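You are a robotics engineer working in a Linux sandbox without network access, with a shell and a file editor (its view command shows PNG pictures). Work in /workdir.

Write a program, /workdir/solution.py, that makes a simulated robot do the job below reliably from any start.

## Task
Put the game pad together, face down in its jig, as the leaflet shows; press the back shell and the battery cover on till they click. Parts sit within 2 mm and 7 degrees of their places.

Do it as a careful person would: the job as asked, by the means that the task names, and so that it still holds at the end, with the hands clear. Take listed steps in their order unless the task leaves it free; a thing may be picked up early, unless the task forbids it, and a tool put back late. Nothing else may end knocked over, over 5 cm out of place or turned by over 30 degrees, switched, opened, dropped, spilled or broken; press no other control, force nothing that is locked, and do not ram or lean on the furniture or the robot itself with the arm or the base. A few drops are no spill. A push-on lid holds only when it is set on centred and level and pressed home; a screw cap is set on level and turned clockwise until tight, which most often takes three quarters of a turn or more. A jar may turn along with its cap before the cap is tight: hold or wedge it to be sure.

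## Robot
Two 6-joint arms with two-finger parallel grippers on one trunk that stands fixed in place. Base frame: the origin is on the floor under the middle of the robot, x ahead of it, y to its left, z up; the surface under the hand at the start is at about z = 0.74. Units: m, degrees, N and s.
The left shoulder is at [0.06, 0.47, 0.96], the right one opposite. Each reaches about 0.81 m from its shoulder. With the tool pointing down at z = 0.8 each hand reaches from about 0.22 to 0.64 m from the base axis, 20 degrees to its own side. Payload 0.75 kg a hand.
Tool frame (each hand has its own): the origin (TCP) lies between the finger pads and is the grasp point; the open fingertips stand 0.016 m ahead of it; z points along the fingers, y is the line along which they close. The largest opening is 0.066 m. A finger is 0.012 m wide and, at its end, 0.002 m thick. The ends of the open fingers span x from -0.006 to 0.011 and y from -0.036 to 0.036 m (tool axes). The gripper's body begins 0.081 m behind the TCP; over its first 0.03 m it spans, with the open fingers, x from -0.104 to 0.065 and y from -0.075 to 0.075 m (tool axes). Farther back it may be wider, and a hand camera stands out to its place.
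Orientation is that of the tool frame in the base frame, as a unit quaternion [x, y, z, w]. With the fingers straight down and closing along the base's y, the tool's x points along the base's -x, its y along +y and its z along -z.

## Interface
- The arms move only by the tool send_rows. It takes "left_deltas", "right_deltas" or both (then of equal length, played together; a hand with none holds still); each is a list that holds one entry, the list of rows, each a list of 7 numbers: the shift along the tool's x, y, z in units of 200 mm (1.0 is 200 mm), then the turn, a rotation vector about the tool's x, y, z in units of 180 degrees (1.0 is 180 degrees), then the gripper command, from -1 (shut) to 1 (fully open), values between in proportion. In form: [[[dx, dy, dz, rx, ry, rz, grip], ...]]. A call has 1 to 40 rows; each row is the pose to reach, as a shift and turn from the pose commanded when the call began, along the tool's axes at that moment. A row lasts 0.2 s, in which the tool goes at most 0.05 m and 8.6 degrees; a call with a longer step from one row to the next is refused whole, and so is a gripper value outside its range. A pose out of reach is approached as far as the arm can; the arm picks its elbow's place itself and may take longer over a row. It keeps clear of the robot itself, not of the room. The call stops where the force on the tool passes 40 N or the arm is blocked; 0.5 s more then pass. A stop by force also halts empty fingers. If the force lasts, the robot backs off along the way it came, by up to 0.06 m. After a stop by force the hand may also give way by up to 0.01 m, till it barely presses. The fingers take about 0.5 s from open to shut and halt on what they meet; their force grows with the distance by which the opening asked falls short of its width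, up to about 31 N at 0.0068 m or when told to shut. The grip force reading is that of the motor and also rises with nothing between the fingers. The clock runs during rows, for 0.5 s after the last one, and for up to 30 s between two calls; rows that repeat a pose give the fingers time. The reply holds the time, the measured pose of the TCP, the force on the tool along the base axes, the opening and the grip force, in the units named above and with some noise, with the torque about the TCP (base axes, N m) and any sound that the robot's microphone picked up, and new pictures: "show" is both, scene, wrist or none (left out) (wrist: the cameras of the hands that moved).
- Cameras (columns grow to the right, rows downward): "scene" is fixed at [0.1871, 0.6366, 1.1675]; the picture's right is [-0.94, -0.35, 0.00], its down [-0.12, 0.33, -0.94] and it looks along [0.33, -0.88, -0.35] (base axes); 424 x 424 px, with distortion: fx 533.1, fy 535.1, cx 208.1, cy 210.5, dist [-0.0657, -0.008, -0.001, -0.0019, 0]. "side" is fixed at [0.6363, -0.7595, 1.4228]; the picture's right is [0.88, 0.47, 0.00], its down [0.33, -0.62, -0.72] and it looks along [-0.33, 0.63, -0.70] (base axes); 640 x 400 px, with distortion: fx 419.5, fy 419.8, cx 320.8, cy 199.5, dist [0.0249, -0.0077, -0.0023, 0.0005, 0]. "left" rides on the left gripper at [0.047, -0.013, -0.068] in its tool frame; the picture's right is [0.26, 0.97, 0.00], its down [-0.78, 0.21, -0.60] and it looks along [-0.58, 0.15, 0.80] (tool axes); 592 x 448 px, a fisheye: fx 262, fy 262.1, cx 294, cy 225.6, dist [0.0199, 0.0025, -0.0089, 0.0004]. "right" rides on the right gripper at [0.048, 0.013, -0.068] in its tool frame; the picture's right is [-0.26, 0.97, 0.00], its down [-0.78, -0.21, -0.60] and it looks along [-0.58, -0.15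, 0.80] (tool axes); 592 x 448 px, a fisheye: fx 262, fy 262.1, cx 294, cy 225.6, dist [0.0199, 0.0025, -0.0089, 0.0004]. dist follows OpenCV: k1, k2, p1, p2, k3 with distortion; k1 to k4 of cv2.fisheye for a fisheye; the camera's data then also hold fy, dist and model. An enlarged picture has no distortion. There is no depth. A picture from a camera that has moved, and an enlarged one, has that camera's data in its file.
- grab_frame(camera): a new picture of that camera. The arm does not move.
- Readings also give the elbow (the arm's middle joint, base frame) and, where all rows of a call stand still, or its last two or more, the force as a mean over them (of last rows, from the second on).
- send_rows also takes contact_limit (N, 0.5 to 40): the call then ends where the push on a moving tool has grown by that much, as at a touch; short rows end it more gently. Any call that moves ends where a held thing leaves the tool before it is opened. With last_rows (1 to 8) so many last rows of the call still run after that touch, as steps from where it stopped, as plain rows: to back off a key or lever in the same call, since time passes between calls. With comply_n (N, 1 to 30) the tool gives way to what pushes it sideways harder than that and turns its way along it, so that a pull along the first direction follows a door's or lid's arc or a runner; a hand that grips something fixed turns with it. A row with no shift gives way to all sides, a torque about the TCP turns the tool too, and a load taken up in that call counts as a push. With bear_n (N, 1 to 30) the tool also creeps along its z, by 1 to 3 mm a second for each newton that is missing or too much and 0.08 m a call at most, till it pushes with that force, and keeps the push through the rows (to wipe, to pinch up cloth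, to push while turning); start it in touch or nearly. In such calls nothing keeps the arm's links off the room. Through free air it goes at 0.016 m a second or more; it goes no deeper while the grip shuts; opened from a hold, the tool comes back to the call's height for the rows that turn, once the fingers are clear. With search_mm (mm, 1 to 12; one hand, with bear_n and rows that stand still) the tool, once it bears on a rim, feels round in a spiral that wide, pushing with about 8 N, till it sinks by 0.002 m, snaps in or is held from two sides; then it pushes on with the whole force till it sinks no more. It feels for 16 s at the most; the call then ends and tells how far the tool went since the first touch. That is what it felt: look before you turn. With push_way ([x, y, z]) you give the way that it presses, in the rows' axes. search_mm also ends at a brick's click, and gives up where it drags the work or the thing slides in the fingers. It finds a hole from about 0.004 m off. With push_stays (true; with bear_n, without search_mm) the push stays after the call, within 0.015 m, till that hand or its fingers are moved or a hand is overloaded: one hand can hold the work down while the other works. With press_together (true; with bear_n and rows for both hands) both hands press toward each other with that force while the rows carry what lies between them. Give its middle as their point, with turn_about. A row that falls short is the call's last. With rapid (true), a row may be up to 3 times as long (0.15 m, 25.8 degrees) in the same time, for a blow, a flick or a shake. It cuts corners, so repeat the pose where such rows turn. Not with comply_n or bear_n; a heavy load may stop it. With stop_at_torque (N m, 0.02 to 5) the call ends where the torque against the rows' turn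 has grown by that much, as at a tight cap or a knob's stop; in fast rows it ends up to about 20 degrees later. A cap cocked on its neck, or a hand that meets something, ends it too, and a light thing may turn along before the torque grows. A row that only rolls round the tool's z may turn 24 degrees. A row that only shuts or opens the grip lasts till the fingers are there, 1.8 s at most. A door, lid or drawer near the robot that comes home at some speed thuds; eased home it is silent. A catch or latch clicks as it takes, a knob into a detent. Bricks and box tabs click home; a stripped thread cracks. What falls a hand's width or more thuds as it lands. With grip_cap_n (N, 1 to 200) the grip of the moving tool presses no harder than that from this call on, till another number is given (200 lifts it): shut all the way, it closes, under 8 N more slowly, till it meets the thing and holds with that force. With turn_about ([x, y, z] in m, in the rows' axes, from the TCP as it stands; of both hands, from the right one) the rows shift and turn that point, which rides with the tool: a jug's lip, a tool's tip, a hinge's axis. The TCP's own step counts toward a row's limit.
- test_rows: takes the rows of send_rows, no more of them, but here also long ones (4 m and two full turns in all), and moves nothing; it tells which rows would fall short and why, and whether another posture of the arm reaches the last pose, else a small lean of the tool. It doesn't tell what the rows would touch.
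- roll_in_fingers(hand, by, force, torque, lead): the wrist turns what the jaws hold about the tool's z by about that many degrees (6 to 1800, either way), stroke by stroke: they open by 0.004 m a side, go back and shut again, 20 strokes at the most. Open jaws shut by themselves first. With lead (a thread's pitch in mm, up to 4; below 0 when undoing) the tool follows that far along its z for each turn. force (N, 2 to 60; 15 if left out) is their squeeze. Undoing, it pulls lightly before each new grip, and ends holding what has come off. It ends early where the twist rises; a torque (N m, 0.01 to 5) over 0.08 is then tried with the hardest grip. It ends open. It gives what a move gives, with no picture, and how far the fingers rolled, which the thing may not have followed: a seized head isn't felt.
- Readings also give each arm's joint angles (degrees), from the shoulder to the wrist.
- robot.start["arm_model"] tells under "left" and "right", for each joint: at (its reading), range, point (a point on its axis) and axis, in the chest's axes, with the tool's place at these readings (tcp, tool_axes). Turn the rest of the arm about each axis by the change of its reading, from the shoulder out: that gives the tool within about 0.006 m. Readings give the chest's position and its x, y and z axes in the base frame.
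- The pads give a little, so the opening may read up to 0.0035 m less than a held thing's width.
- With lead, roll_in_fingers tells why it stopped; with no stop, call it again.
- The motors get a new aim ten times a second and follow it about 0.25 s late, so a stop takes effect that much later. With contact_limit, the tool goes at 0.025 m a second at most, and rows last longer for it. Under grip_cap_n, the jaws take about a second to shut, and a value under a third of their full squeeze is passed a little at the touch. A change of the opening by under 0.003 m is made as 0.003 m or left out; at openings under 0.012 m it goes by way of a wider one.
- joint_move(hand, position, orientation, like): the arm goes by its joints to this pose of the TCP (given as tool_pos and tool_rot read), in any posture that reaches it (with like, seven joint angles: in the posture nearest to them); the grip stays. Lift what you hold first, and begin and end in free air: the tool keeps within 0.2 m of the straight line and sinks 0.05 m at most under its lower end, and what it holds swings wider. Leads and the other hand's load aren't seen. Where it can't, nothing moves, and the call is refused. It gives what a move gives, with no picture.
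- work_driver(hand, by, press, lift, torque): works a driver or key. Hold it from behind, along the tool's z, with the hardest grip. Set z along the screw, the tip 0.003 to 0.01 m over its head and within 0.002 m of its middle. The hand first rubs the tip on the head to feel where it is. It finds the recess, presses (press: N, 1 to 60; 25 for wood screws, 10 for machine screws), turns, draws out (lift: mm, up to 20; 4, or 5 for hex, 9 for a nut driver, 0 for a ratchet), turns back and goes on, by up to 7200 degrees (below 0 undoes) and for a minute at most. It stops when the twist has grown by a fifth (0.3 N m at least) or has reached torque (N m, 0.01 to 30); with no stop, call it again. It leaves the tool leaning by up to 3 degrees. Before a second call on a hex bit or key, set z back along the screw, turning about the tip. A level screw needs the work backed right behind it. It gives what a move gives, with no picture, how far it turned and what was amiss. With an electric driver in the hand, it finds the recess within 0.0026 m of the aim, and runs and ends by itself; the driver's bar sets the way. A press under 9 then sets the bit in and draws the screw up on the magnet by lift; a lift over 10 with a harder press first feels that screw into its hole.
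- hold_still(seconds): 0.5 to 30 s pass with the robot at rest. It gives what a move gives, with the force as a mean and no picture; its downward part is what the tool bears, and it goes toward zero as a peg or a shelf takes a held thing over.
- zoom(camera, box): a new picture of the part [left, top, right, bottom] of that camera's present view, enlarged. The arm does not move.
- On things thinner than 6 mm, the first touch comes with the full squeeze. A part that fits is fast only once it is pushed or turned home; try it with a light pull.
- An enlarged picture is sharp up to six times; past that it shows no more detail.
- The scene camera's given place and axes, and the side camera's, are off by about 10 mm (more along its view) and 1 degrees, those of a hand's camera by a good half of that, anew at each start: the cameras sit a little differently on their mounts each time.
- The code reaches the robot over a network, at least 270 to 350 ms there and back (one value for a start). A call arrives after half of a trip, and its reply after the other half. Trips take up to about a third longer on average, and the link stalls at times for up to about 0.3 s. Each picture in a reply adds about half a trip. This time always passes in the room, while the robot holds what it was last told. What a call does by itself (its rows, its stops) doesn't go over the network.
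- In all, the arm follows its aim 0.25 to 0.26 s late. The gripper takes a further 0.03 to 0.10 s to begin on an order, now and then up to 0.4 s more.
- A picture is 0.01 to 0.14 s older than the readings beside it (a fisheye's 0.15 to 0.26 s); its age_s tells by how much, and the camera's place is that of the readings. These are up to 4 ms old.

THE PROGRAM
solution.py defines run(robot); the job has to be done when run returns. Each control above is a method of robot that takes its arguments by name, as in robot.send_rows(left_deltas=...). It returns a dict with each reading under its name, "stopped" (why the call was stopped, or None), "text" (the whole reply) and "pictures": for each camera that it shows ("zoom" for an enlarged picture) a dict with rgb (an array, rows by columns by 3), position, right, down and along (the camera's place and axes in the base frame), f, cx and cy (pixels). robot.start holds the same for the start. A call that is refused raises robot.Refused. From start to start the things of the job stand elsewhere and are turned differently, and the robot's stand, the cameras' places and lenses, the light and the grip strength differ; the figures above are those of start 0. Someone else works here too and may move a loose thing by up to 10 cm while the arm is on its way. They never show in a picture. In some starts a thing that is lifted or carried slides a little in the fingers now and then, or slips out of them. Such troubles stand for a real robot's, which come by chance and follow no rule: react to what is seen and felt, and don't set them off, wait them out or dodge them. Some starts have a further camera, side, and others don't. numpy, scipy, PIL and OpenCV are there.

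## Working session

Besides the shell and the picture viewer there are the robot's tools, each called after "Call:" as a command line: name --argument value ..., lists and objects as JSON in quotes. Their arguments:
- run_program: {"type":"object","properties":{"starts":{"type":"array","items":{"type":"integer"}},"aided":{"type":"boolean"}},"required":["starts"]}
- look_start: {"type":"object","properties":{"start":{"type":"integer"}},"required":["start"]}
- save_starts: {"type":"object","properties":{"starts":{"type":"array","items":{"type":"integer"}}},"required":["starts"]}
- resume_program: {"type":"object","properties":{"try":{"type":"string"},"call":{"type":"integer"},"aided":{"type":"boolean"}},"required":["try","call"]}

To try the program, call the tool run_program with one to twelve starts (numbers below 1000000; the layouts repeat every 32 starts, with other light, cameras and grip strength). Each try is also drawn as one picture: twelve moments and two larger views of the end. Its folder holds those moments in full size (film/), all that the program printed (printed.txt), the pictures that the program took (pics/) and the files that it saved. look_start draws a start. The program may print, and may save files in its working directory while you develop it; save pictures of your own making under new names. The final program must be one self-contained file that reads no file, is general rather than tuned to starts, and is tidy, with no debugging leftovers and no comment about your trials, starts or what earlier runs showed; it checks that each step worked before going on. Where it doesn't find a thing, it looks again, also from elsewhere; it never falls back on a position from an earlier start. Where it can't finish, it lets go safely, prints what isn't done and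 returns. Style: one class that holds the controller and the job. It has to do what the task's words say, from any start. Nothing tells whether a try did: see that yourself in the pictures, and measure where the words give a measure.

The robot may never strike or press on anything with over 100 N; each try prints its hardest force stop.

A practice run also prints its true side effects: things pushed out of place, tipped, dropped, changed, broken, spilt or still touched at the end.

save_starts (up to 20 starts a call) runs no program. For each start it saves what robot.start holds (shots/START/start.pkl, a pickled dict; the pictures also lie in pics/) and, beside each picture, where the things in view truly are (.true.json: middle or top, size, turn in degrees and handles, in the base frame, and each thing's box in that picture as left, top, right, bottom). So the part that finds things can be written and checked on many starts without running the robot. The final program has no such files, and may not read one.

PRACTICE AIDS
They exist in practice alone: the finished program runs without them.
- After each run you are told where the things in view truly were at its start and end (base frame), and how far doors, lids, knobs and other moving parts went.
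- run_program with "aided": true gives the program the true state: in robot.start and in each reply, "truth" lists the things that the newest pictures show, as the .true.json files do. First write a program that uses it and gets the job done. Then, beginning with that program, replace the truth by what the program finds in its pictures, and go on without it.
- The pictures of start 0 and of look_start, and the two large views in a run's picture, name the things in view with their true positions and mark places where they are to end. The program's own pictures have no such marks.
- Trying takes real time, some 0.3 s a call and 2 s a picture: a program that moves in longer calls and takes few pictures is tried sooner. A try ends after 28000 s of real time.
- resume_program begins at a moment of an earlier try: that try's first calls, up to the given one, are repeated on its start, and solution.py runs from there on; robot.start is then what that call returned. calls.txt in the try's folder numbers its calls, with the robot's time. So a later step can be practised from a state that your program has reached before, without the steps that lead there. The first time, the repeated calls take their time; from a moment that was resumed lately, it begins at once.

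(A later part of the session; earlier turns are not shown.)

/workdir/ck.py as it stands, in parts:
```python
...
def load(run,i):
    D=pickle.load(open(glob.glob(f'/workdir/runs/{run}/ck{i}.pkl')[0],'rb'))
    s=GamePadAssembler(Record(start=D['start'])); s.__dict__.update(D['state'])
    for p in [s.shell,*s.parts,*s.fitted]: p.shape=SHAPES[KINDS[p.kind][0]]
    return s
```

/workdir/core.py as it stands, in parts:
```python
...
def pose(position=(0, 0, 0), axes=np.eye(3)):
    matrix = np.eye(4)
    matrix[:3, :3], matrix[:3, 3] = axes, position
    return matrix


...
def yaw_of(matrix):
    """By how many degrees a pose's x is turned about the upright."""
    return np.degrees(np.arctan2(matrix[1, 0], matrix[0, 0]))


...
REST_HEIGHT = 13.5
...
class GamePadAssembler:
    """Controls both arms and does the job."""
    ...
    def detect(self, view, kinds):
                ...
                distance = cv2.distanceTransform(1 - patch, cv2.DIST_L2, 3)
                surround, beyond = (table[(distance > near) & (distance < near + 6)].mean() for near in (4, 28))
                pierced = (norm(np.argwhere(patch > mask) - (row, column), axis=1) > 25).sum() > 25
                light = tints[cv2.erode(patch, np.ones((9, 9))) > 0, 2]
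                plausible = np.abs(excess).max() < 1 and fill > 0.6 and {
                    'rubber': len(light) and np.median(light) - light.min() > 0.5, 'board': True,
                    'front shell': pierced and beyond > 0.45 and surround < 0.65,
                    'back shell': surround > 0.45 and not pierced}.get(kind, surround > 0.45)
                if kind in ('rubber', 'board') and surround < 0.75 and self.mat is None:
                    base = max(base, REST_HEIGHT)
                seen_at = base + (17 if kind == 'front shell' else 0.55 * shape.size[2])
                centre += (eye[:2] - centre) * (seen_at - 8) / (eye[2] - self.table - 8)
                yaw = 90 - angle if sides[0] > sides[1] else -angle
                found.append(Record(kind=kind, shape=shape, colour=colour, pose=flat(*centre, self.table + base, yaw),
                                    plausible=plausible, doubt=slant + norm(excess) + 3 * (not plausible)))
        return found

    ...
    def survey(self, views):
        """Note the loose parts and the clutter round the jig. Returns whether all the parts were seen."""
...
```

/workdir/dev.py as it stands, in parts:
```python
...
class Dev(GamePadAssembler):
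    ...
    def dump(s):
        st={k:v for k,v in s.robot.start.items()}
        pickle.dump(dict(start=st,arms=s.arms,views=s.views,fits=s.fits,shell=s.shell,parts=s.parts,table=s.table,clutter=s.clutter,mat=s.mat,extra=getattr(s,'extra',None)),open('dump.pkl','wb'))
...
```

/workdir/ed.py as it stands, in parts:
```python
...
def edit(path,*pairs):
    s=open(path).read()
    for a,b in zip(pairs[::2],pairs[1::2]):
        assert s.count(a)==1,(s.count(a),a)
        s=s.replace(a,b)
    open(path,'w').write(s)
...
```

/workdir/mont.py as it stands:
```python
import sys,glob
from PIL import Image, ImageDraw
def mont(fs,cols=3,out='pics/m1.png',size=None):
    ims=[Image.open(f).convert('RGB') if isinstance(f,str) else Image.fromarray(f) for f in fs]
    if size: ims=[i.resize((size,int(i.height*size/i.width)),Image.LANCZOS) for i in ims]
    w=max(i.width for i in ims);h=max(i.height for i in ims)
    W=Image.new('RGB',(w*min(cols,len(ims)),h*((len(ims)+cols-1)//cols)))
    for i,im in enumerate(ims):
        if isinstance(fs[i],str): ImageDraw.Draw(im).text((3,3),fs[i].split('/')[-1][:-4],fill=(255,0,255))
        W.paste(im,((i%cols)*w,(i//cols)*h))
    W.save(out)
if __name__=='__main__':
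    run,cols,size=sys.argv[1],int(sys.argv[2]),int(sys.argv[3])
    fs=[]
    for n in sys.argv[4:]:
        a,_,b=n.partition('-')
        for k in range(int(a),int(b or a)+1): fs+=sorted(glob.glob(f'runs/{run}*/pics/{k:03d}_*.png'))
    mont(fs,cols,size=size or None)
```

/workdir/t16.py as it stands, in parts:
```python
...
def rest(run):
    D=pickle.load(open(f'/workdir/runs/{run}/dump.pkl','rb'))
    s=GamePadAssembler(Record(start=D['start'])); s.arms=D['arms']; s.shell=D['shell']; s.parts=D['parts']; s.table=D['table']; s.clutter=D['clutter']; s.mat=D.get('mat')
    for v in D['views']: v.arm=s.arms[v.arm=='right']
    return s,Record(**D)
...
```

```bash
cd /workdir && sed -n 1260,1650p core.py
```

```text
        """The pose in which a shape would lie on the ground under a level place: on the lowest plane that clears it."""
        points = apply(place, np.mgrid[-0.5:0.5:15j, -0.5:0.5:9j, 0:1].reshape(3, -1).T * shape.size)
        offsets = np.c_[points[:, :2] - place[:2, 3], np.ones(len(points))]
        rise_x, rise_y, height = linprog((0, 0, 1), -offsets, -self.map_value(ground, points), bounds=(None, None)).x
        slope = rotation(np.arctan([rise_y, -rise_x, 0]).clip(-0.5, 0.5))
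        return pose((*place[:2, 3], self.table + height), slope @ place[:3, :3])

    def on_shell(self, part, placed):
        """Whether a part at that pose would lie on a shell of its own colour, where it is hard to make out."""
        return part.colour == self.shell.colour and placed[2, 3] > self.table + 25

    def search_pose(self, view, part):
        """Fit a part that may have fallen and may lie in any way near its supposed place."""
        shape, points, ground = part.shape, surface(part.shape, part.pose), self.ground_map(part)
        middle = flat(*(points.min(0) + points.max(0))[:2] / 2, 0, yaw_of(part.pose))
        uneven = ground[self.footprint(apply(part.pose, self.corners(shape, 8)))].max() > 2
        doubt, results = spread(4, 4, 4, 10, 12) if uneven else spread(4, 4, 1, 1.5, 12), []
        ring = DIAMOND * (0.25 + shape.size[1] / 45)
        farther = [*ring @ [(1, 1), (-1, 1)], *2 * ring] if part.colour == self.shell.colour else []
        for shift in [(0, 0), *ring, *farther]:
            place = self.resting_place(ground, shape, middle @ flat(*shift))
            for posture in postures(shape)[:3 if part.kind in TOPPLING else 1]:
                on_side = 45 < lean(posture) < 135
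                if not (on_side and self.on_shell(part, place)):
                    results += [self.sight(view, part, place @ flat(yaw=yaw) @ posture, carry_spread(doubt, posture))
                                for yaw in range(0, 360, 30 if on_side and shape.size[0] < 20 else 90)]
            best = max(results, key=lambda result: (result.good, result.fair, result.support))
            if best.good or not uneven or max(result.tone for result in results) < 0.3:
                break
        return best

    def look_closely(self, arm, hand, part):
        """Fit a part to a picture that is taken from above that hand pose."""
        self.clear_way(arm)
        arm.grip = FULL_OPENING
        lift = self.needed_lift(self.ground_map(part), hand, FULL_OPENING, FULL_OPENING) + 15
        self.travel(arm, flat(z=max(lift, 35 + part.shape.size[0] / 4)) @ hand)
        view = self.close_up(arm, part, 12 + part.shape.size[1] / 3)
        turns = {'rubber': (0, 90), 'board': (0, 180)}.get(part.kind, (0,))
        result = self.sight(view, part, part.pose, spread(4, 4, 1, 0.4, 45 if part.kind == 'direction key' else 6), turns)
        if not result.good or result.match < 0.95:
            other = self.search_pose(view, part)
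            if (other.good, other.fair, other.support) > (result.good, result.fair, 1.1 * result.support + 4):
                result = other
        return self.cover_side(view, part, result) if part.kind == 'cover' else result

    def cover_side(self, view, part, result):
        """Tell which way up the cover lies: with its open side up, it shows many more edges."""
        if not result.fair or TOPPLED < lean(result.pose) < 180 - TOPPLED:
            return result
        flipped = self.sight(view, part, result.pose @ postures(part.shape)[-1], spread(1.5, 1.5, 1, 0.4, 2))
        closed, opened = sorted((result, flipped), key=lambda side: lean(side.pose))
        return opened if opened.good and opened.support > 1.28 * closed.support or not closed.fair else closed

    def examine(self, part, task, visits):
        """Go to a part that was seen from afar and find its exact pose. Returns whether it is there.

        A doubtful match calls for a look from another side. Each further look asks a little less,
        except where the part lies on a shell of its own colour.
        """
        plan = self.plan(part, task) if lean(part.pose) < TOPPLED and not visits else None
        if plan:
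            arm, hand = plan.arm, part.pose @ plan.grip.approach
        else:
            arm, hand = self.easiest_hand(part.pose[:3, 3], 10, self.arms)
        for looks in (visits, visits + 1):
            if not np.isfinite(self.strain(arm, hand, LEEWAY)):
                break
            result = self.look_closely(arm, hand, part)
            taken = any(other.colour == part.colour and norm((other.pose - result.pose)[:3, 3]) < 5
                        for other in [self.shell, *self.fitted])
            if taken or not result.fair or surface(part.shape, result.pose)[:, 2].min() < self.table - 4:
                break
            part.pose = result.pose
            allowance = 0 if self.on_shell(part, part.pose) else 0.04 * looks
            if result.match > max(GOOD_MATCH - allowance, FAIR_MATCH + 0.09 * (not part.plausible)):
                return True
            arm, hand = self.easiest_hand(part.pose[:3, 3], 30 if lean(hand) > 160 else 0, self.arms)
        return False

    def candidates(self, kind):
        """Where a part of that kind may lie, the likeliest first. It looks round ever more widely."""
        known = [part for part in self.parts if part.kind == kind]
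        doubtful = [part for part in known[:1] if self.on_shell(part, part.pose)]
        yield from known[len(doubtful):1]
        yield from self.unknown_parts([self.look_down(self.busy)], [kind])[:2] + doubtful
        for shift in VIEW_SHIFTS:
            for arm in sorted(self.arms, key=lambda arm: arm is not self.busy):
                self.clear_way(arm)
                yield from self.unknown_parts(self.overviews(arm, shift), [kind])[:3]
            yield from known[1:]
            known = []

    def locate(self, task):
        """Find a loose part for the step, and put it first among the known ones."""
        tried = []
        for part in self.candidates(task.kind):
            self.forget(part)
            visits = sum(norm(part.pose[:2, 3] - place) < 10 for place in tried)
            tried.append(part.pose[:2, 3])
            with suppress(Unreachable):
                if visits < 3 and self.examine(part, task, visits):
                    self.parts = [part] + [other for other in self.parts
                                           if not self.overlap(part, other) and not self.on_shell(other, other.pose)]
                    return part
        raise RuntimeError(f'no {task.kind} is to be found')

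    def forget(self, part):
        self.parts = [other for other in self.parts if other is not part]

    def look_down(self, arm):
        """Rise from where the hand is and take a wide picture."""
        arm.grip = FULL_OPENING
        self.travel(arm, self.easiest_hand((*self.hand_pose(arm)[:2, 3], self.table + 130), 5, [arm])[1], 130)
        return self.photograph(arm)

    # ------------------------------------------------------------------------ handling

    def clear_way(self, arm):
        self.busy = arm
        for other in self.arms:
            if other is not arm and other.side * self.hand_pose(other)[1, 3] < 300:
                self.park(other)

    def align(self, arm, goal, points, across, upright):
        """Nudge the hand until the points that ride with it are where the goal pose has them."""
        carried = apply(inv(goal), points)
        for attempt in range(8):
            errors = apply(self.hand_pose(arm), carried) - points
            slack = 1 + attempt / 7
            if abs(errors[:, 2].mean()) > upright * slack:
                self.creep(arm, goal, points.mean(0), [SHOULDER, *WRIST], touching=attempt > 2)
            elif norm(errors[:, :2], axis=1).max() > across * slack:
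                self.creep(arm, goal, points.mean(0), WRIST)
            else:
                break

    def pick_up(self, part, plan):
        """Grip the part and lift it. Returns whether it is in the hand."""
        arm, grip = plan.arm, plan.grip
        self.clear_way(arm)
        arm.grip = min(grip.span + PICK_GAP, FULL_OPENING)
        goal = part.pose @ grip.approach
        self.travel(arm, flat(z=surface(part.shape, part.pose)[:, 2].max() + 4 - lowest_tip(goal)) @ goal)
        doubt = spread(1.5, 1.5, 1, 0.4, 3.5 if part.kind == 'direction key' else 1.5)
        result = self.sight(self.close_up(arm, part, 6), part, part.pose, doubt)
        if not result.fair:
            return False
        part.pose = result.pose
        goal = part.pose @ grip.approach
        self.move(arm, goal, pace=4)
        self.align(arm, goal, goal[None, :3, 3], 1.0, 0.9)
        if grip.level == 0:
            self.creep(arm, flat(z=-1.5) @ goal, goal[:3, 3] - (0, 0, 1.5), [SHOULDER, *WRIST], touching=True)
        arm.held, arm.width = inv(self.hand_pose(arm)) @ goal @ inv(grip.hand), grip.width
        arm.held[1, 3] = inv(grip.hand)[1, 3]
        self.set_grip(arm, 0, grip_cap_n=grip.force)
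        self.clicked = False
        self.move(arm, flat(z=15) @ self.hand_pose(arm), pace=6)
        return self.sight_held(arm, part) is not None

    def carry(self, arm, part, goal):
        """Take the held part to a hand pose, low over what lies between, so that it would not fall far."""
        here = self.hand_pose(arm)
        hands = np.array([here, *self.line(arm, here, goal, 22)])
        ground = cv2.dilate(self.ground_map(part).clip(6).astype(np.float32), disc(20))
        grid = np.mgrid[-0.5:0.5:7j, -0.5:0.5:3j, 0:1:2j].reshape(3, -1).T * part.shape.size
        lifts = self.needed_lift(ground, hands, arm.width, arm.width, apply(arm.held, grid))
        heights = np.minimum(hands[:, 2, 3] + lifts + 12, self.table + CROSSING)
        hands[:, 2, 3] = ndimage.uniform_filter1d(ndimage.maximum_filter1d(heights, 3), 3)
        try:
            self.move(arm, *hands, goal)
        except Unreachable:
            self.travel(arm, goal)

    def release(self, arm):
        arm.grip = min(arm.width + RELEASE_GAP, FULL_OPENING)
        self.send(arm, [arm.aim] * 3)
        self.move(arm, flat(z=22) @ self.hand_pose(arm), pace=6)

    def laying_pose(self, arm, part, place):
        """The hand pose that lays the held part there, pivoted only as far as the arm and the table require."""
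        pivots = np.arange(-40, 45, 10)
        hands = np.array([place @ inv(arm.held) @ step((0, 0, 0, 0, angle, 0)) for angle in np.radians(pivots)])
        hands[:, 2, 3] += [self.table - surface(part.shape, hand @ arm.held)[:, 2].min() for hand in hands]
        lifts = self.needed_lift(self.height_map(part, 0), hands, arm.width, arm.width).clip(0)
        best = np.argmin(self.strain(arm, hands, LEEWAY).clip(0, 250) / 10 + lifts + np.abs(pivots) / 2)
        return flat(z=lifts[best]) @ hands[best]

    def lay_down(self, arm, part, place):
        """Lay the held part on the table, unless it is lost on the way."""
        self.carry(arm, part, flat(z=8) @ self.laying_pose(arm, part, place))
        if self.sight_held(arm, part) is None and arm.opening < 6:
            return
        self.move(arm, flat(z=-0.5) @ self.laying_pose(arm, part, place), pace=3, touching=True)
        part.pose = place
        self.release(arm)

    def put_back(self, arm, part):
        """Lay down what the hand still holds. If it has lost the part, suppose that to lie below it."""
        if arm.grip > 0:
            return
        self.send(arm, [arm.aim] * 4)
        if arm.opening > 6:
            places = self.spare_places(part)
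            hands = places @ inv(arm.held)
            costs = (self.strain(arm, hands, LEEWAY - 2) + self.crowding(part, hands, arm.width, RELEASE_GAP, 20)
                     + norm(places[:, :3, 3] - part.pose[:3, 3], axis=1) / 100)
            self.lay_down(arm, part, places[costs.argmin()])
        if arm.grip == 0:
            part.pose[2, 3] = self.table + np.median(self.ground_map(part)[self.footprint(surface(part.shape, part.pose))])

    def insert(self, arm, part, task):
        """Carry the held part to its seat and probe till it engages. Returns the seat if it has."""
        ends = np.array([(side * 0.4 * part.shape.size[0], 0, 0) for side in (1, -1)])
        seat, drift = None, np.zeros(2)
        for attempt in range(10):
            if seat is None:
                seat = self.best_seat(arm, part, task)
                if seat is None:
                    return None
                self.carry(arm, part, flat(z=task.entry + 7) @ self.base_of(task).pose @ seat @ inv(arm.held))
            view = self.sight_held(arm, part, 20)
            if view is None:
                return None
            target = self.sight_base(view, task) @ seat
            goal = target @ inv(arm.held)
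            opened = min(arm.width + RELEASE_GAP, FULL_OPENING)
            lift = max(0, self.needed_lift(self.height_map(part, 0), goal, arm.width, opened))
            if lift > task.entry - 2 or not np.isfinite(self.strain(arm, goal, LEEWAY)):
                seat = None
                continue
            mouth, probe = flat(z=task.entry + 2), flat(z=max(lift, task.entry - 3))
            if norm(difference(self.hand_pose(arm), goal)[3:]) > np.radians(1.5):
                self.move(arm, flat(z=task.entry + 5) @ goal, pace=5)
            self.align(arm, mouth @ goal, apply(mouth @ target, ends), 0.55, 1.0)
            self.creep(arm, probe @ goal, (probe @ target)[:3, 3], [SHOULDER, *WRIST], True, min(2.5 * attempt, 4), drift)
            *aside, height = (self.hand_pose(arm) @ arm.held - target)[:3, 3]
            drift = np.clip(drift + np.multiply(aside, 0.7 if attempt else 1.3), -4, 4)
            if height < task.entry - 1.2:
                if height > lift + 1.5:
                    self.move(arm, flat(z=lift + 0.3) @ goal, pace=2, touching=True)
                self.sight_held(arm, part)
                if apply(inv(target) @ part.pose, ends)[:, 2].max() < task.entry - 1:
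                    return seat
            self.move(arm, flat(z=task.entry + 6) @ goal, pace=5)

    def press(self, spot, force=None, shift=(0, 0)):
        """Press on a spot with shut fingers: lightly, or with a force that is kept through a shift. Returns the arm.

        The shoulder is the softest joint, so the force is upright when the aim swings round the shoulder.
        """
        arm, hand = self.easiest_hand(spot, 0, self.arms)
        hand = hand @ flat(-3 * min(1, (180 - lean(hand)) / 10))
        hand = flat(z=spot[2] - lowest_tip(hand)) @ hand
        self.clear_way(arm)
        arm.grip = 0
        self.travel(arm, flat(z=8) @ hand)
        over = flat(z=2.5) @ hand
        self.align(arm, over, over[None, :3, 3], 1.2, 1.2)
        if force:
            outward = (spot - arm.shoulder) / norm(spot - arm.shoulder)
            way = outward * outward[2] - (0, 0, 1)
            aims = [arm.aim] * 15 + [flat(*place) @ arm.aim for place in np.linspace((0, 0), shift, int(norm(shift) / 3) + 1)]
            self.send(arm, aims, bear_n=force, push_way=(way / norm(way) @ arm.aim[:3, :3]).tolist())
            self.take_aim(arm)
        else:
            self.creep(arm, flat(z=-3) @ hand, hand[:3, 3] - (0, 0, 3), [SHOULDER, *WRIST], touching=True)
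        self.move(arm, flat(z=12) @ self.hand_pose(arm), pace=10, touching=True)
        arm.grip = FULL_OPENING
        self.move(arm, flat(z=25) @ hand)
        return arm

    def slide_clear(self, part):
        """Slide a part that leans on something, is hemmed in or lies far off onto free table. Returns whether it did."""
        if lean(part.pose) > TOPPLED or surface(part.shape, part.pose)[:, 2].min() > self.table + 6:
            return False
        inward = min(((arm.shoulder - part.pose[:3, 3])[:2] for arm in self.arms), key=norm)
        downhill = part.pose[:2, 2] / max(norm(part.pose[:2, 2]), 0.15)
        wanted = 30 * downhill + inward * max(0, 1 - 620 / norm(inward))
        shifts = np.array([shift for shift in product(range(-70, 75, 5), repeat=2) if norm(shift) < 72])
        rims = apply(part.pose, self.corners(part.shape, 0))[:, :2]
        rims = np.linspace(rims, np.roll(rims, 1, axis=0), 12).reshape(-1, 2) + shifts[:, None]
        cramped = (15 - self.map_value(self.free_room(part), rims)).clip(0)
        shift = shifts[np.argmin(norm(shifts - wanted, axis=1) + 3 * cramped.max(1) + 10 * cramped.mean(1))]
        if norm(shift) < 10:
            return False
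        spots = apply(part.pose, np.array(PRESS_SPOTS[KINDS[part.kind][0]], float))
        self.press(spots[np.argmax(spots[:, :2] @ shift)], 4, shift)
        part.pose = flat(*part.pose[:2, 3] + shift, self.table, yaw_of(part.pose))
        return True

    def seating(self, arm, part, task, seat):
        """Look at a part that was let go. Returns its pose relative to the seat, or None if it is not there."""
        view = self.close_up(arm, part, 20)
        target = self.sight_base(view, task) @ seat
        result, other = (self.sight(view, part, guess, spread(0.7, 0.7, 0.8, 2, 1.5)) for guess in (target, part.pose))
        if (other.good, other.support) > (result.good, result.support + 4):
            result = other
        offset = inv(target) @ result.pose
        if result.fair and norm(offset[:2, 3]) < 2.5:
            part.pose = result.pose
            return offset

    def settle(self, arm, part, task, seat):
        """Check that the part that was let go lies in its seat, and press it home. Returns whether it is in."""
        spots = np.array(PRESS_SPOTS[KINDS[part.kind][0]], float)
        for attempt in range(6):
            offset = self.seating(arm, part, task, seat)
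            if offset is None or not task.clicks and norm(offset[:2, 3]) > 1.5 and lean(offset) > 6 and attempt:
                return False
            rises = (apply(offset, spots) - spots)[:, 2]
            latched = self.clicked or not task.clicks
            if latched and rises.max() < 1.3 + 0.3 * attempt and lean(offset) < 5 + 0.7 * attempt:
                return True
            spot = spots[0 if not latched and rises.max() < rises[0] + 1 else rises.argmax()]
            arm = self.press(apply(part.pose, spot), None if latched else min(22 + 3 * attempt, 30))
        return False

    def bring(self, part, task):
        """Take the part one stage toward its seat. Returns the seat if the part was let go in it."""
        plan = self.plan(part, task)
        stuck = plan is None or self.misses >= (1 if lean(part.pose) > 8 else 2)
        with suppress(Unreachable, self.robot.Refused):
            if stuck and self.slide_clear(part):
                self.misses = 0
                return None
        if plan is None:
            self.forget(part)
            return None
        self.misses += 1
        with suppress(Unreachable, self.robot.Refused):
            if self.pick_up(part, plan):
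                self.misses = 0
                if plan.spare is not None:
                    self.lay_down(plan.arm, part, plan.spare)
                elif (seat := self.insert(plan.arm, part, task)) is not None:
                    self.release(plan.arm)
                    return seat
        self.put_back(plan.arm, part)

    def taken_seat(self, part, task):
        """The seat in which the part lies already, or None."""
        for seat in self.seats(task):
            offset = difference(self.base_of(task).pose @ seat, part.pose)
            if norm(offset[:2]) < 2 and offset[2] < task.entry - 1 and norm(offset[3:]) < np.radians(9):
                return seat

    def install(self, task):
        """Do one step of the leaflet."""
        seat = None
        for _ in range(15):
            with suppress(Unreachable, self.robot.Refused):
                part = self.locate(task)
                seat = self.taken_seat(part, task) if seat is None else None
                if seat is None:
                    seat = self.bring(part, task)
                if seat is not None and self.settle(self.busy, part, task, seat):
                    self.forget(part)
                    part.pose = self.base_of(task).pose @ seat
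                    self.fitted.append(part)
                    return
        raise RuntimeError(f'the {task.kind} cannot be brought into its place')

    def withdraw(self, arm):
        """Let go of what the hand still holds, close above the ground, and take the hand clear."""
        with suppress(Unreachable, self.robot.Refused):
            if arm.grip == 0 and arm.opening > 6:
                hand = self.hand_pose(arm)
                lift = self.needed_lift(self.ground_map(None), hand, arm.width, arm.width)
                self.move(arm, flat(z=min(0, lift + 10)) @ hand, pace=6, touching=True)
                self.release(arm)
        with suppress(Unreachable, self.robot.Refused):
            arm.grip = FULL_OPENING
            self.park(arm)

    def assemble(self):
        """Do the whole job, or as much of it as can be done."""
        try:
            self.prepare()
            for task in STEPS:
                self.install(task)
            print('The game pad is assembled.')
        except (RuntimeError, self.robot.Refused) as trouble:
            print(f'Stopped, as {trouble}. Not fitted:', ', '.join(task.kind for task in STEPS[len(self.fitted):]))
        for arm in self.arms:
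            self.withdraw(arm)


def run(robot):
    GamePadAssembler(robot).assemble()
```

```bash
cd /workdir && for f in t16.py ck.py t58.py t59.py t60.py smoke.py flat.py plain.py; do echo "=== $f"; cat $f; done; sed -n 1,200p dev.py; ls runs | tail -40 | tr '\n' ' '
```

```text
=== t16.py
from dev import *
from mont import mont
import glob
def rest(run):
    D=pickle.load(open(f'/workdir/runs/{run}/dump.pkl','rb'))
    s=GamePadAssembler(Record(start=D['start'])); s.arms=D['arms']; s.shell=D['shell']; s.parts=D['parts']; s.table=D['table']; s.clutter=D['clutter']; s.mat=D.get('mat')
    for v in D['views']: v.arm=s.arms[v.arm=='right']
    return s,Record(**D)
if __name__=='__main__':
    cases=[]
    for r in sorted(glob.glob('runs/034*')):
        r=os.path.basename(r); s,D=rest(r); best={}
        for i,f in enumerate(D.fits):
            if f.name in('button','strip','key') and (f.n not in best or f.r.support>best[f.n][1].r.support) and f.r.tone>0.4: best[f.n]=(i,f)
        for n,(i,f) in best.items():
            L=lean(f.r.pose)
            if L>25 and f.r.match>0.6:
                cases.append((r,i,f,D.views[n],L))

    pickle.dump(cases,open('toppled.pkl','wb'))
    print(len(cases), Counter((c[0][4:],c[2].name,int(round(c[4],-1))) for c in cases))
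=== ck.py
from dev import *
import glob
def load(run,i):
    D=pickle.load(open(glob.glob(f'/workdir/runs/{run}/ck{i}.pkl')[0],'rb'))
    s=GamePadAssembler(Record(start=D['start'])); s.__dict__.update(D['state'])
    for p in [s.shell,*s.parts,*s.fitted]: p.shape=SHAPES[KINDS[p.kind][0]]
    return s
=== t58.py
from t16 import *
from ck import load
import sys
CASES=[('062_start418',7,'rubber',(479,63,745)),('062_start426',7,'rubber',(409,-76,745)),('062_start428',7,'rubber',(434,-70,754)),('062_start431',8,'board',(316,-122,749)),('062_start434',9,'back shell',(493,-206,766))]
out=[]
for run,i,name,xy in CASES:
    s0,D=rest(run); log=open(f'runs/{run}/log.txt').read().split(f'===== {i} ')[1]
    import re
    tail=log.split('TEXT dropped')[-1]; t0=re.findall(r'fit\d+ v(\d+)',tail); v0=int(t0[0])
    first={}
    for f in D.fits:
        if f.n>=v0 and f.name==name: first.setdefault(f.n,f.camera@f.guess)
    close=[(D.views[n],g) for n,g in first.items()]
    wide=[v for v in D.views[v0:] if v.lens.get('model')=='fisheye']
    out.append((run,i,name,xy,close,wide)); print(run,[(v.n,round(norm(g[:2,3]-xy[:2]))) for v,g in close],len(wide))
pickle.dump(out,open('lost.pkl','wb'))
=== t59.py
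from ck import *
import sys
out=pickle.load(open('lost.pkl','rb')); ims=[]
for run,i,name,xy,close,wide in out:
    s=load(run,i); s.parts=[p for p in s.parts if p.kind!=name]
    for v,g in close:
        if norm(g[:2,3]-xy[:2])>65: continue
        v.rgb=v.lens['rgb'].astype(np.float32); v.arm=s.arms[v.arm.name=='right']
        part=Record(kind=name,shape=SHAPES[KINDS[name][0]],colour=KINDS[name][1],pose=g); t=time.time()
        r=s.search_pose(v,part); print(run[-3:],v.n,'from',round(norm(g[:2,3]-xy[:2])),fmt(r.pose),'off',round(norm(r.pose[:2,3]-xy[:2]),1),r.good,round(r.match,2),round(r.tone,2),round(r.support),f'{time.time()-t:.0f}s')
        cam=s.camera_pose(v.arm,v.q); ims.append(cv2.resize(overlay(s,v,part.shape,inv(cam)@r.pose,[],f'{run[-3:]} {v.n}'),(300,300),interpolation=cv2.INTER_AREA))
while len(ims)%4: ims.append(ims[0]*0)
cv2.imwrite('pics/m1.png',np.vstack([np.hstack(ims[k:k+4]) for k in range(0,len(ims),4)])[...,::-1])
=== t60.py
from ck import *
out=pickle.load(open('lost.pkl','rb'))
for run,i,name,xy,close,wide in out[:3]:
    s=load(run,i); s.parts=[p for p in s.parts if p.kind!=name]; L=[]; t=time.time()
    for v in wide:
        v.rgb=v.lens['rgb'].astype(np.float32); v.arm=s.arms[v.arm.name=='right']
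        U=s.unknown_parts([v],[name])
        if U: L.append(' '.join(f'({p.pose[0,3]-xy[0]:.0f},{p.pose[1,3]-xy[1]:.0f},z{p.pose[2,3]-s.table:.0f},y{yaw_of(p.pose)%90:.0f},d{p.doubt:.1f})' for p in U))
    print(run,len(wide),round(time.time()-t),' | '.join(L))
=== smoke.py
"""runs the logic against a dummy that replays a checkpoint with canned pictures, to catch crashes"""
from t16 import *
from ck import load
S,D=rest('035_start70')
for i in (0,2,9):
    s=load('035_start70',i); task=STEPS[i]
    f=[f for f in D.fits if f.name==KINDS[task.kind][0]][0]; v=D.views[f.n]; v.rgb=v.lens['rgb'].astype(np.float32)
    s.travel=lambda *a,**k:None; s.photograph=lambda *a:v
    part=[p for p in s.parts if p.kind==task.kind][0]
    print(s.examine(part,task,0),fmt(part.pose)); part.pose=flat(30,0,0)@part.pose; print(s.examine(part,task,1),fmt(part.pose))
=== flat.py
import sys
sys.path.insert(0,'/workdir')
from dev import *
def run(robot):
    k=int(abs(robot.start['left_tool_pos'][1])*10000+abs(robot.start['right_tool_pos'][0])*10000)
    rng=np.random.default_rng(k+5)
    plan={i:(rng.choice([rng.uniform(0.1,0.35),rng.uniform(0.55,0.9)]),rng.uniform(2,8)) for i in (6,7,8,9,10)}
    slip(plan)
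    full(robot)
=== plain.py
import sys
sys.path.insert(0,'/workdir')
from dev import *
def run(robot):
    full(robot)
import sys,pickle,time,os
sys.path.insert(0,'/workdir')
from core import *
import core
np.set_printoptions(linewidth=200,suppress=True,precision=2)
def overlay(s,view,shape,placed,obstacles,txt=''):
    im=(255*(view.rgb/255.)**.75).astype(np.uint8).copy()
    P,uv,n,ty=s.visible_edges(view,shape,placed,obstacles)
    for u in uv: cv2.circle(im,tuple((u*16).astype(int).tolist()),12,(255,0,0),-1,cv2.LINE_AA,4)
    cv2.putText(im,txt,(4,585),0,.55,(255,0,255),2)
    return im
class Dev(GamePadAssembler):
    def __init__(s,robot):
        s.out=open('log.txt','w'); s.nfit=0; s.fits=[]; s.t=0; os.makedirs('f',exist_ok=True); s.views=[]; s.npic=0
        super().__init__(robot)
    def log(s,*a): print(f'{s.t:6.1f}',*a,file=s.out,flush=True)
    def read(s,arm,reply): s.t=reply['time_s']; s.reply=reply; s.short=reply['text'] if 'out of reach' in reply.get('text','') else getattr(s,'short',''); super().read(arm,reply)
    def photograph(s,arm,points=None):
        v=super().photograph(arm,points); v.n=s.npic; s.npic+=1
        s.views.append(Record(arm=arm.name,q=v.q,opening=v.opening,lens=v.lens,n=v.n)); return v
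    def send(s,arm,aims,**o):
        try: r=super().send(arm,aims,**o)
        except Unreachable: s.log('TEXT short',[l for l in s.short.split('\n') if 'out of reach' in l]); raise
        if r['stopped']: s.log('STOP',r['stopped'])
        if 'bear_n' in o: s.log('BEAR',o['bear_n'],r[arm.name+'_ft_force'],r.get(arm.name+'_mean force'),s.hand_pose(arm)[:3,3],'aim',arm.aim[:3,3]-s.forward(arm,arm.q)[0][:3,3])
        snd=[l for l in r['text'].split('\n') if not l.startswith(('left','right','chest','time_s','stops so far')) and l.strip()]
        if snd: s.log('TEXT',snd)
        return r
    def move(s,arm,*w,**k):
        r=super().move(arm,*w,**k); h=s.hand_pose(arm); d=difference(w[-1],h)
        s.log('  mv',arm.name[0],w[-1][:3,3].round(0),'err',h[:3,3]-w[-1][:3,3],np.degrees(d[3:]),'F',r[arm.name+'_ft_force'],'rch',int(s.reach(arm,h)))
        return r
    def fit(s,view,shape,colour,guess,cov,obstacles=(),turns=(0,)):
        r=super().fit(view,shape,colour,guess,cov,obstacles,turns); d=difference(guess,r.pose)
        name=([k for k,v in SHAPES.items() if v is shape]+['fingers'])[0]
        s.log(f'fit{s.nfit} v{view.n}',name,f'm{r.match:.2f} t{r.tone:.2f}','d',d[:3],np.degrees(d[3:]))
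        cv2.imwrite(f'f/{s.nfit:03d}.jpg',overlay(s,view,shape,r.pose,obstacles,f'{s.nfit} {name} m{r.match:.2f} t{r.tone:.2f}')[...,::-1])
        s.fits.append(Record(n=view.n,name=name,colour=colour,guess=guess,cov=cov,obstacles=obstacles,turns=turns,r=r,camera=s.camera_pose(view.arm,view.q))); s.nfit+=1
        return r
    def solve_calibration(s):
        super().solve_calibration()
        res=np.array([difference(s.shell.pose,s.camera_pose(a,q)@x) for a,q,x in s.sightings]); res[:,3:]*=57.3
        s.log('cal',s.shell.pose[:3,3],'rms',np.sqrt((res**2).mean(0)))
    def dump(s):
        st={k:v for k,v in s.robot.start.items()}
        pickle.dump(dict(start=st,arms=s.arms,views=s.views,fits=s.fits,shell=s.shell,parts=s.parts,table=s.table,clutter=s.clutter,mat=s.mat,extra=getattr(s,'extra',None)),open('dump.pkl','wb'))
def restore(run):
    import glob
    D=pickle.load(open(glob.glob(f'/workdir/runs/{run}*/dump.pkl')[0],'rb'))
    s=GamePadAssembler(Record(start=D['start'])); s.arms=D['arms']; s.shell=D['shell']; s.parts=D['parts']; s.table=D['table']; s.clutter=D['clutter']; s.mat=D.get('mat')
    for v in D['views']: v.arm=s.arms[v.arm=='right']; v.rgb=v.lens['rgb'].astype(np.float32)
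    return s,Record(**D)
def fmt(p):
    return f'[{p[0,3]:.1f} {p[1,3]:.1f} {p[2,3]:.1f} y{np.degrees(np.arctan2(p[1,0],p[0,0])):.1f} t{np.degrees(np.arccos(min(1,p[2,2]))):.1f}]'
def _plan(s,part,task):
    t=time.time(); p=GamePadAssembler.plan(s,part,task)
    if p is None: s.log('PLAN none',part.kind,fmt(part.pose)); return p
    h=p.grip.hand
    s.log('PLAN',part.kind,fmt(part.pose),p.arm.name,f'c{p.cost:.1f} w{p.grip.width} l{p.grip.level} tilt{180-lean(h):.0f} off',h[:2,3].round(0),'spare '+fmt(p.spare) if p.spare is not None else ''); return p
Dev.plan=_plan
def _wrap(name,show):
    def f(s,*a,**k):
        r=getattr(GamePadAssembler,name)(s,*a,**k); s.log(name.upper(),*show(s,r,*a)); return r
    setattr(Dev,name,f)
DEG=np.array([1,1,1,57.3,57.3,57.3])
def _held(s,arm,part,margin=5):
    h0=arm.held; r=GamePadAssembler.sight_held(s,arm,part,margin)
    s.log('HELD',r is not None,round(arm.opening,1),'chg',difference(np.eye(4),arm.held@inv(h0))*DEG,fmt(inv(s.shell.pose)@part.pose)); return r
Dev.sight_held=_held
def _creep(s,arm,goal,point,joints,touching=False,stir=0,drift=(0,0)):
    r=GamePadAssembler.creep(s,arm,goal,point,joints,touching,stir,drift); h=s.hand_pose(arm)
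    s.log('PROBE' if touching else '  cr',len(joints),apply(h@inv(goal),point)-point,np.degrees(difference(goal,h)[3:]),f'stir{stir} {np.array(drift)}' if stir else ''); return r
Dev.creep=_creep
_wrap('seating',lambda s,r,*a:(False,) if r is None else (True,difference(np.eye(4),r)*DEG))
_wrap('set_grip',lambda s,r,arm,o:(o,'->',arm.opening,s.reply[arm.name+'_grip_force']))
_wrap('insert',lambda s,r,*a:(r is not None,))
_wrap('best_seat',lambda s,r,*a:(None if r is None else fmt(r),))
_wrap('pick_up',lambda s,r,*a:(r,))
_wrap('examine',lambda s,r,p,*t:(r,fmt(p.pose)))
_wrap('search_pose',lambda s,r,*a:(r.good,fmt(r.pose),round(r.match,2),round(r.support)))
_wrap('unknown_parts',lambda s,r,*a:[p.kind[:8]+str(p.pose[:3,3].round().astype(int))+f'{p.doubt:.1f}' for p in r if p.doubt<3 or len(a[1])==1])
_wrap('lay_down',lambda s,r,*a:())
_wrap('press',lambda s,r,*a:(r.name,a[1]))
class Calls:
    def __init__(s,robot,n=0): s.r=robot; s.n=n; s.start=robot.start; s.Refused=robot.Refused
    def __getattr__(s,k):
        f=getattr(s.r,k)
        def g(**a): s.n+=1; return f(**a)
        return g
STATE=['arms','table','shell','parts','fitted','sightings','clutter','mat','busy']
def checkpoint(s,i):
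    pickle.dump(dict(start=s.robot.start,n=s.robot.n,state={k:getattr(s,k) for k in STATE}),open(f'ck{i}.pkl','wb'))
    s.log('=====',i,STEPS[i].kind if i<len(STEPS) else 'end','call',s.robot.n)
def resumed(robot,run,i):
    import glob
    D=pickle.load(open(glob.glob(f'/workdir/runs/{run}*/ck{i}.pkl')[0],'rb'))
    r=Calls(robot,D['n']); r.start=D['start']; s=Dev(r); s.__dict__.update(D['state']); s.t=robot.start['time_s']
    for p in [s.shell,*s.parts,*s.fitted]: p.shape=SHAPES[KINDS[p.kind][0]]
    return s
def full(robot,run=None,first=0,last=12):
    s=resumed(robot,run,first) if run else Dev(Calls(robot))
    try:
        if not run:
            s.prepare()
            if LEAF: leaflet(s)
        for i in range(first,last):
            checkpoint(s,i); s.install(STEPS[i])
        checkpoint(s,last)
        print('done',s.t)
    except RuntimeError as e: print('FAILED',e,s.t)
    else:
        for a in s.arms: s.withdraw(a)
    finally: s.dump()

LEAF=False
def leaflet(s):
    arm=s.arms[1]; c=s.shell.pose[:3,3]
    s.travel(arm,downward(c+(30,-20,190),0,45),130)
    P=c+np.array([(x,y,z) for y in (-220,180) for x,z in ((185,0),(300,230))])
    v=s.photograph(arm,P); cv2.imwrite('leaf.jpg',v.lens['rgb'][...,::-1])
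    P=c+np.array([(x,y,z) for y in (-220,-20) for x,z in ((185,0),(250,130))])
    v=s.photograph(arm,P); cv2.imwrite('leaf2.jpg',v.lens['rgb'][...,::-1])
    P=c+np.array([(x,y,z) for y in (-20,180) for x,z in ((185,0),(250,130))])
    v=s.photograph(arm,P); cv2.imwrite('leaf3.jpg',v.lens['rgb'][...,::-1])

def sabotage(plan):
    """plan: {step index: (share of the way, tilt change, height)}; drops the part once on its way to the seat."""
    done=set()
    def insert(s,arm,part,task):
        i=len(s.fitted)
        if i in plan and i not in done:
            done.add(i); where,tilt,height=plan[i]
            h=s.hand_pose(arm); seat=s.best_seat(arm,part,task)
            g=s.base_of(task).pose@seat@inv(arm.held)
            if where is not None: h=g.copy(); h[:2,3]=apply(s.shell.pose,np.array([*where,0.]))[:2]
            h[2,3]=s.table+height
            if tilt is not None:
                az,turn=s.bearings(arm,h); h=downward(h[:3,3],np.degrees(az+turn),tilt)
            s.travel(arm,h); arm.grip=min(66,arm.width+12); s.send(arm,[arm.aim]*4); s.set_grip(arm,0); s.log('TEXT dropped',part.kind)
            part.pose=s.hand_pose(arm)@arm.held; part.pose=flat(*part.pose[:3,3],np.degrees(np.arctan2(*part.pose[1::-1,0])))
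            return None
        r=GamePadAssembler.insert(s,arm,part,task); s.log('INSERT',r is not None); return r
    Dev.insert=insert

def slip(plan):
    """plan: {step: (share of the carry, extra opening)}; lets the part go while it is carried to the seat."""
    done=set()
    def insert(s,arm,part,task):
        i=len(s.fitted)
        if i in plan and i not in done:
            share,extra=plan[i]; seat=s.best_seat(arm,part,task)
            if seat is None: return None
            done.add(i)
            goal=flat(z=task.entry+7)@s.base_of(task).pose@seat@inv(arm.held)
            move=s.move
            def partial(arm,*w,**k):
                s.move=move; n=max(1,int(round((len(w)-3)*share))); move(arm,*w[:n])
                arm.grip=min(66,arm.width+extra); move(arm,*w[n:n+4],pace=10); s.set_grip(arm,0); s.log('TEXT dropped',part.kind,fmt(inv(s.shell.pose)@s.hand_pose(arm)@arm.held))
            s.move=partial; s.carry(arm,part,goal); del s.move
            part.pose=s.hand_pose(arm)@arm.held
            return None
        r=GamePadAssembler.insert(s,arm,part,task); s.log('INSERT',r is not None); return r
    Dev.insert=insert

def force_stretch():
    """first plan of each step: a stretched fetch, at the steepest lean or the longest reach"""
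    done=set(); plain=Dev.plan; lay=Dev.lay_down
    def plan(s,part,task):
        i=len(s.fitted)
        if i in done or i in (3,4,5,7) or lean(part.pose)>TOPPLED: return plain(s,part,task)
        G=GamePadAssembler.grips(part,True)
        far=[g for g in G if 588<min(s.reach(a,part.pose@g.approach) for a in s.arms)<595]
        skew=lambda g:abs((np.degrees(np.arctan2(g.approach[0,1],g.approach[1,1]))+45)%90-45)
        for sub in (far,[g for g in G if lean(g.hand)<141 and skew(g)>(15 if (i+s.nfit)%2 else 5)] if i not in (0,2) else []):
            if not sub: continue
            s.grips=lambda *a:sub; p=s.plan_upright(part,task,True); del s.grips
            if p:
                s.log('PLAN',part.kind,fmt(part.pose),p.arm.name,f'STRETCH skew{skew(p.grip):.0f} c{p.cost:.1f} w{p.grip.width} l{p.grip.level} tilt{180-lean(p.grip.hand):.0f} rch{s.reach(p.arm,part.pose@p.grip.hand):.0f} off',p.grip.hand[:2,3].round(0),'spare '+fmt(p.spare)); return p
        return plain(s,part,task)
    def lay_down(s,*a): done.add(len(s.fitted)); return lay(s,*a)
    Dev.plan=plan; Dev.lay_down=lay_down
_wrap('slide_clear',lambda s,r,p:(r,fmt(p.pose)))
056_start289 056_start290 056_start293 056_start295 056_start298 056_start300 056_start304 056_start305 056_start307 056_start308 056_start309 057_start337 057_start339 057_start341 058_start352 058_start355 058_start356 058_start358 058_start360 058_start361 058_start363 058_start365 058_start366 058_start367 058_start368 058_start370 059_start370 060_start370 061_start391 061_start396 061_start397 061_start402 062_start416 062_start418 062_start421 062_start423 062_start426 062_start428 062_start431 062_start434 
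```

```bash
cd /workdir && cat > t61.py <<'EOF'
from t16 import *
from ck import load
import sys
runs=sorted(glob.glob('runs/056*')+glob.glob('runs/057*')+glob.glob('runs/062*'))
keep=GamePadAssembler.dotted_squares
for r in runs:
    r=os.path.basename(r)
    if not os.path.exists(f'runs/{r}/dump.pkl'): continue
    s0,D=rest(r); s=load(r,0)
    wide=[v for v in D.views if v.lens.get('model')=='fisheye']
    first=[v for v in wide if v.arm.name=='left'][:4]+[v for v in wide if v.arm.name=='right'][:4]
    for v in first: v.rgb=v.lens['rgb'].astype(np.float32); v.arm=s.arms[v.arm.name=='right']
    res=[]
    for fn in (lambda t:[],keep):
        s.dotted_squares=fn; t=time.time(); ok=s.survey(first)
        res.append((ok,[p for p in s.parts if p.kind=='rubber'],len(s.parts),time.time()-t))
    print(r,' || '.join(f'{ok} n{n} {t:.0f}s '+' '.join(f'({p.pose[0,3]:.0f},{p.pose[1,3]:.0f},z{p.pose[2,3]-s.table:.0f},y{yaw_of(p.pose)%90:.0f},d{p.doubt:.1f})' for p in P) for ok,P,n,t in res),flush=True)
    del D,s0
EOF
timeout 560 python t61.py
```

```text
056_start257 True n12 16s (534,98,z14,y6,d1.0) (525,173,z14,y6,d1.0) || True n12 18s (527,173,z14,y8,d0.8) (535,98,z14,y8,d0.9)
056_start289 False n10 12s  || True n12 17s (526,173,z14,y8,d0.8) (535,98,z14,y8,d0.8)
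056_start290 True n12 14s (473,145,z14,y6,d0.7) (462,221,z14,y7,d0.8) || True n12 15s (474,145,z14,y8,d0.5) (463,220,z14,y8,d0.6)
056_start293 True n13 18s (509,99,z14,y0,d0.8) (509,174,z14,y0,d0.8) || True n13 22s (510,98,z14,y0,d0.7) (510,175,z14,y0,d0.7)
056_start295 True n12 16s (371,111,z14,y87,d0.6) (375,188,z14,y87,d0.6) || True n12 14s (375,188,z14,y0,d0.4) (372,112,z14,y0,d0.4)
056_start298 True n12 14s (515,166,z14,y0,d0.8) (518,91,z14,y2,d0.9) || True n12 15s (516,167,z14,y0,d0.7) (518,90,z14,y0,d0.7)
056_start300 True n12 12s (355,120,z14,y58,d0.5) (394,186,z14,y59,d0.5) || True n12 13s (395,186,z14,y60,d0.3) (355,121,z14,y60,d0.4)
056_start304 True n12 12s (496,140,z14,y82,d0.8) (508,216,z14,y82,d0.9) || True n12 14s (497,140,z14,y82,d0.7) (509,216,z14,y82,d0.7)
056_start305 True n12 15s (502,84,z14,y81,d0.9) (514,159,z14,y81,d0.9) || True n12 16s (503,82,z14,y82,d0.7) (515,159,z14,y82,d0.7)
056_start307 True n12 14s (434,313,z14,y8,d0.5) (444,237,z14,y7,d0.6) || True n12 16s (434,313,z14,y8,d0.4) (443,237,z14,y8,d0.5)
056_start308 True n12 13s (547,115,z14,y12,d0.9) (531,189,z14,y11,d0.9) || True n12 15s (533,189,z14,y8,d0.8) (548,116,z14,y8,d0.9)
056_start309 True n12 21s (501,94,z14,y85,d0.8) (495,19,z14,y85,d1.0) || True n12 20s (503,94,z14,y82,d0.7) (496,18,z14,y0,d0.8)
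057_start337 True n12 10s (503,81,z14,y82,d0.8) (514,156,z14,y82,d0.8) || True n12 12s (504,80,z14,y82,d0.7) (514,157,z14,y82,d0.7)
057_start339 True n12 16s (434,313,z14,y8,d0.5) (444,238,z14,y7,d0.6) || True n12 18s (434,313,z14,y8,d0.4) (444,237,z14,y8,d0.5)
057_start341 True n12 22s (501,93,z14,y85,d0.8) (495,18,z14,y85,d1.0) || True n12 24s (502,93,z14,y82,d0.7) (496,17,z14,y82,d0.8)
062_start416 True n12 12s (458,54,z14,y63,d0.7) (492,121,z14,y63,d0.7) || True n12 15s (458,53,z14,y60,d0.6) (492,120,z14,y60,d0.6)
062_start418 True n12 12s (473,145,z14,y7,d0.7) (462,220,z14,y7,d0.7) || True n12 12s (474,145,z14,y8,d0.6) (462,220,z14,y8,d0.6)
062_start421 True n12 8s (509,98,z14,y0,d0.7) (509,173,z14,y0,d0.7) || True n12 9s (510,97,z14,y0,d0.7) (511,173,z14,y0,d0.7)
```

```bash
cd /workdir && cat ed.py && python - <<'EOF'
from ed import edit
edit('core.py', """                if kind in ('rubber', 'board') and surround < 0.75 and self.mat is None:
                    base = max(base, REST_HEIGHT)
""", """                if kind in ('rubber', 'board') and surround < 0.75 and not ground[distance < 10].any():
                    base = REST_HEIGHT
""")
EOF
timeout 560 python t59.py
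```

```text
import sys
def edit(path,*pairs):
    s=open(path).read()
    for a,b in zip(pairs[::2],pairs[1::2]):
        assert s.count(a)==1,(s.count(a),a)
        s=s.replace(a,b)
    open(path,'w').write(s)
def method(path,name,new):
    import re
    s=open(path).read()
    m=re.search(r'(    @staticmethod\n)?    def '+name+r'\(.*?(?=\n\n    (def |@|# --)|\n\n\n|\Z)',s,re.S)
    assert m,name
    s=s[:m.start()]+new.strip('\n')+s[m.end():]
    s=s.replace('\n\n\n\n    ','\n\n    ')
    open(path,'w').write(s.rstrip('\n')+'\n')
418 106 from 14 [481.1 49.0 753.0 y-129.4 t28.9] off 14.1 False 0.67 0.78 170 11s
426 111 from 19 [397.3 -61.0 739.4 y86.8 t0.3] off 19.0 False 0.55 0.37 46 2s
431 108 from 2 [316.5 -122.2 744.1 y93.3 t1.6] off 0.5 False 0.82 0.96 126 1s
431 109 from 1 [316.0 -123.7 741.3 y-86.2 t3.0] off 1.7 False 0.67 0.92 86 1s
431 114 from 3 [315.8 -124.0 741.2 y-86.7 t1.5] off 2.0 False 0.65 0.91 73 1s
431 119 from 7 [317.0 -129.1 740.5 y93.3 t0.5] off 7.2 False 0.65 0.84 71 1s
434 103 from 54 [481.5 -154.8 762.3 y91.3 t13.8] off 52.5 False 0.63 0.65 214 39s
434 113 from 6 [498.5 -200.4 763.0 y-100.3 t3.6] off 7.9 False 0.66 0.76 257 41s
434 118 from 19 [498.5 -214.2 765.6 y-75.5 t4.0] off 9.9 False 0.59 0.75 147 35s
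434 123 from 30 [482.6 -215.4 764.1 y-80.2 t5.0] off 14.0 False 0.67 0.54 273 33s
```

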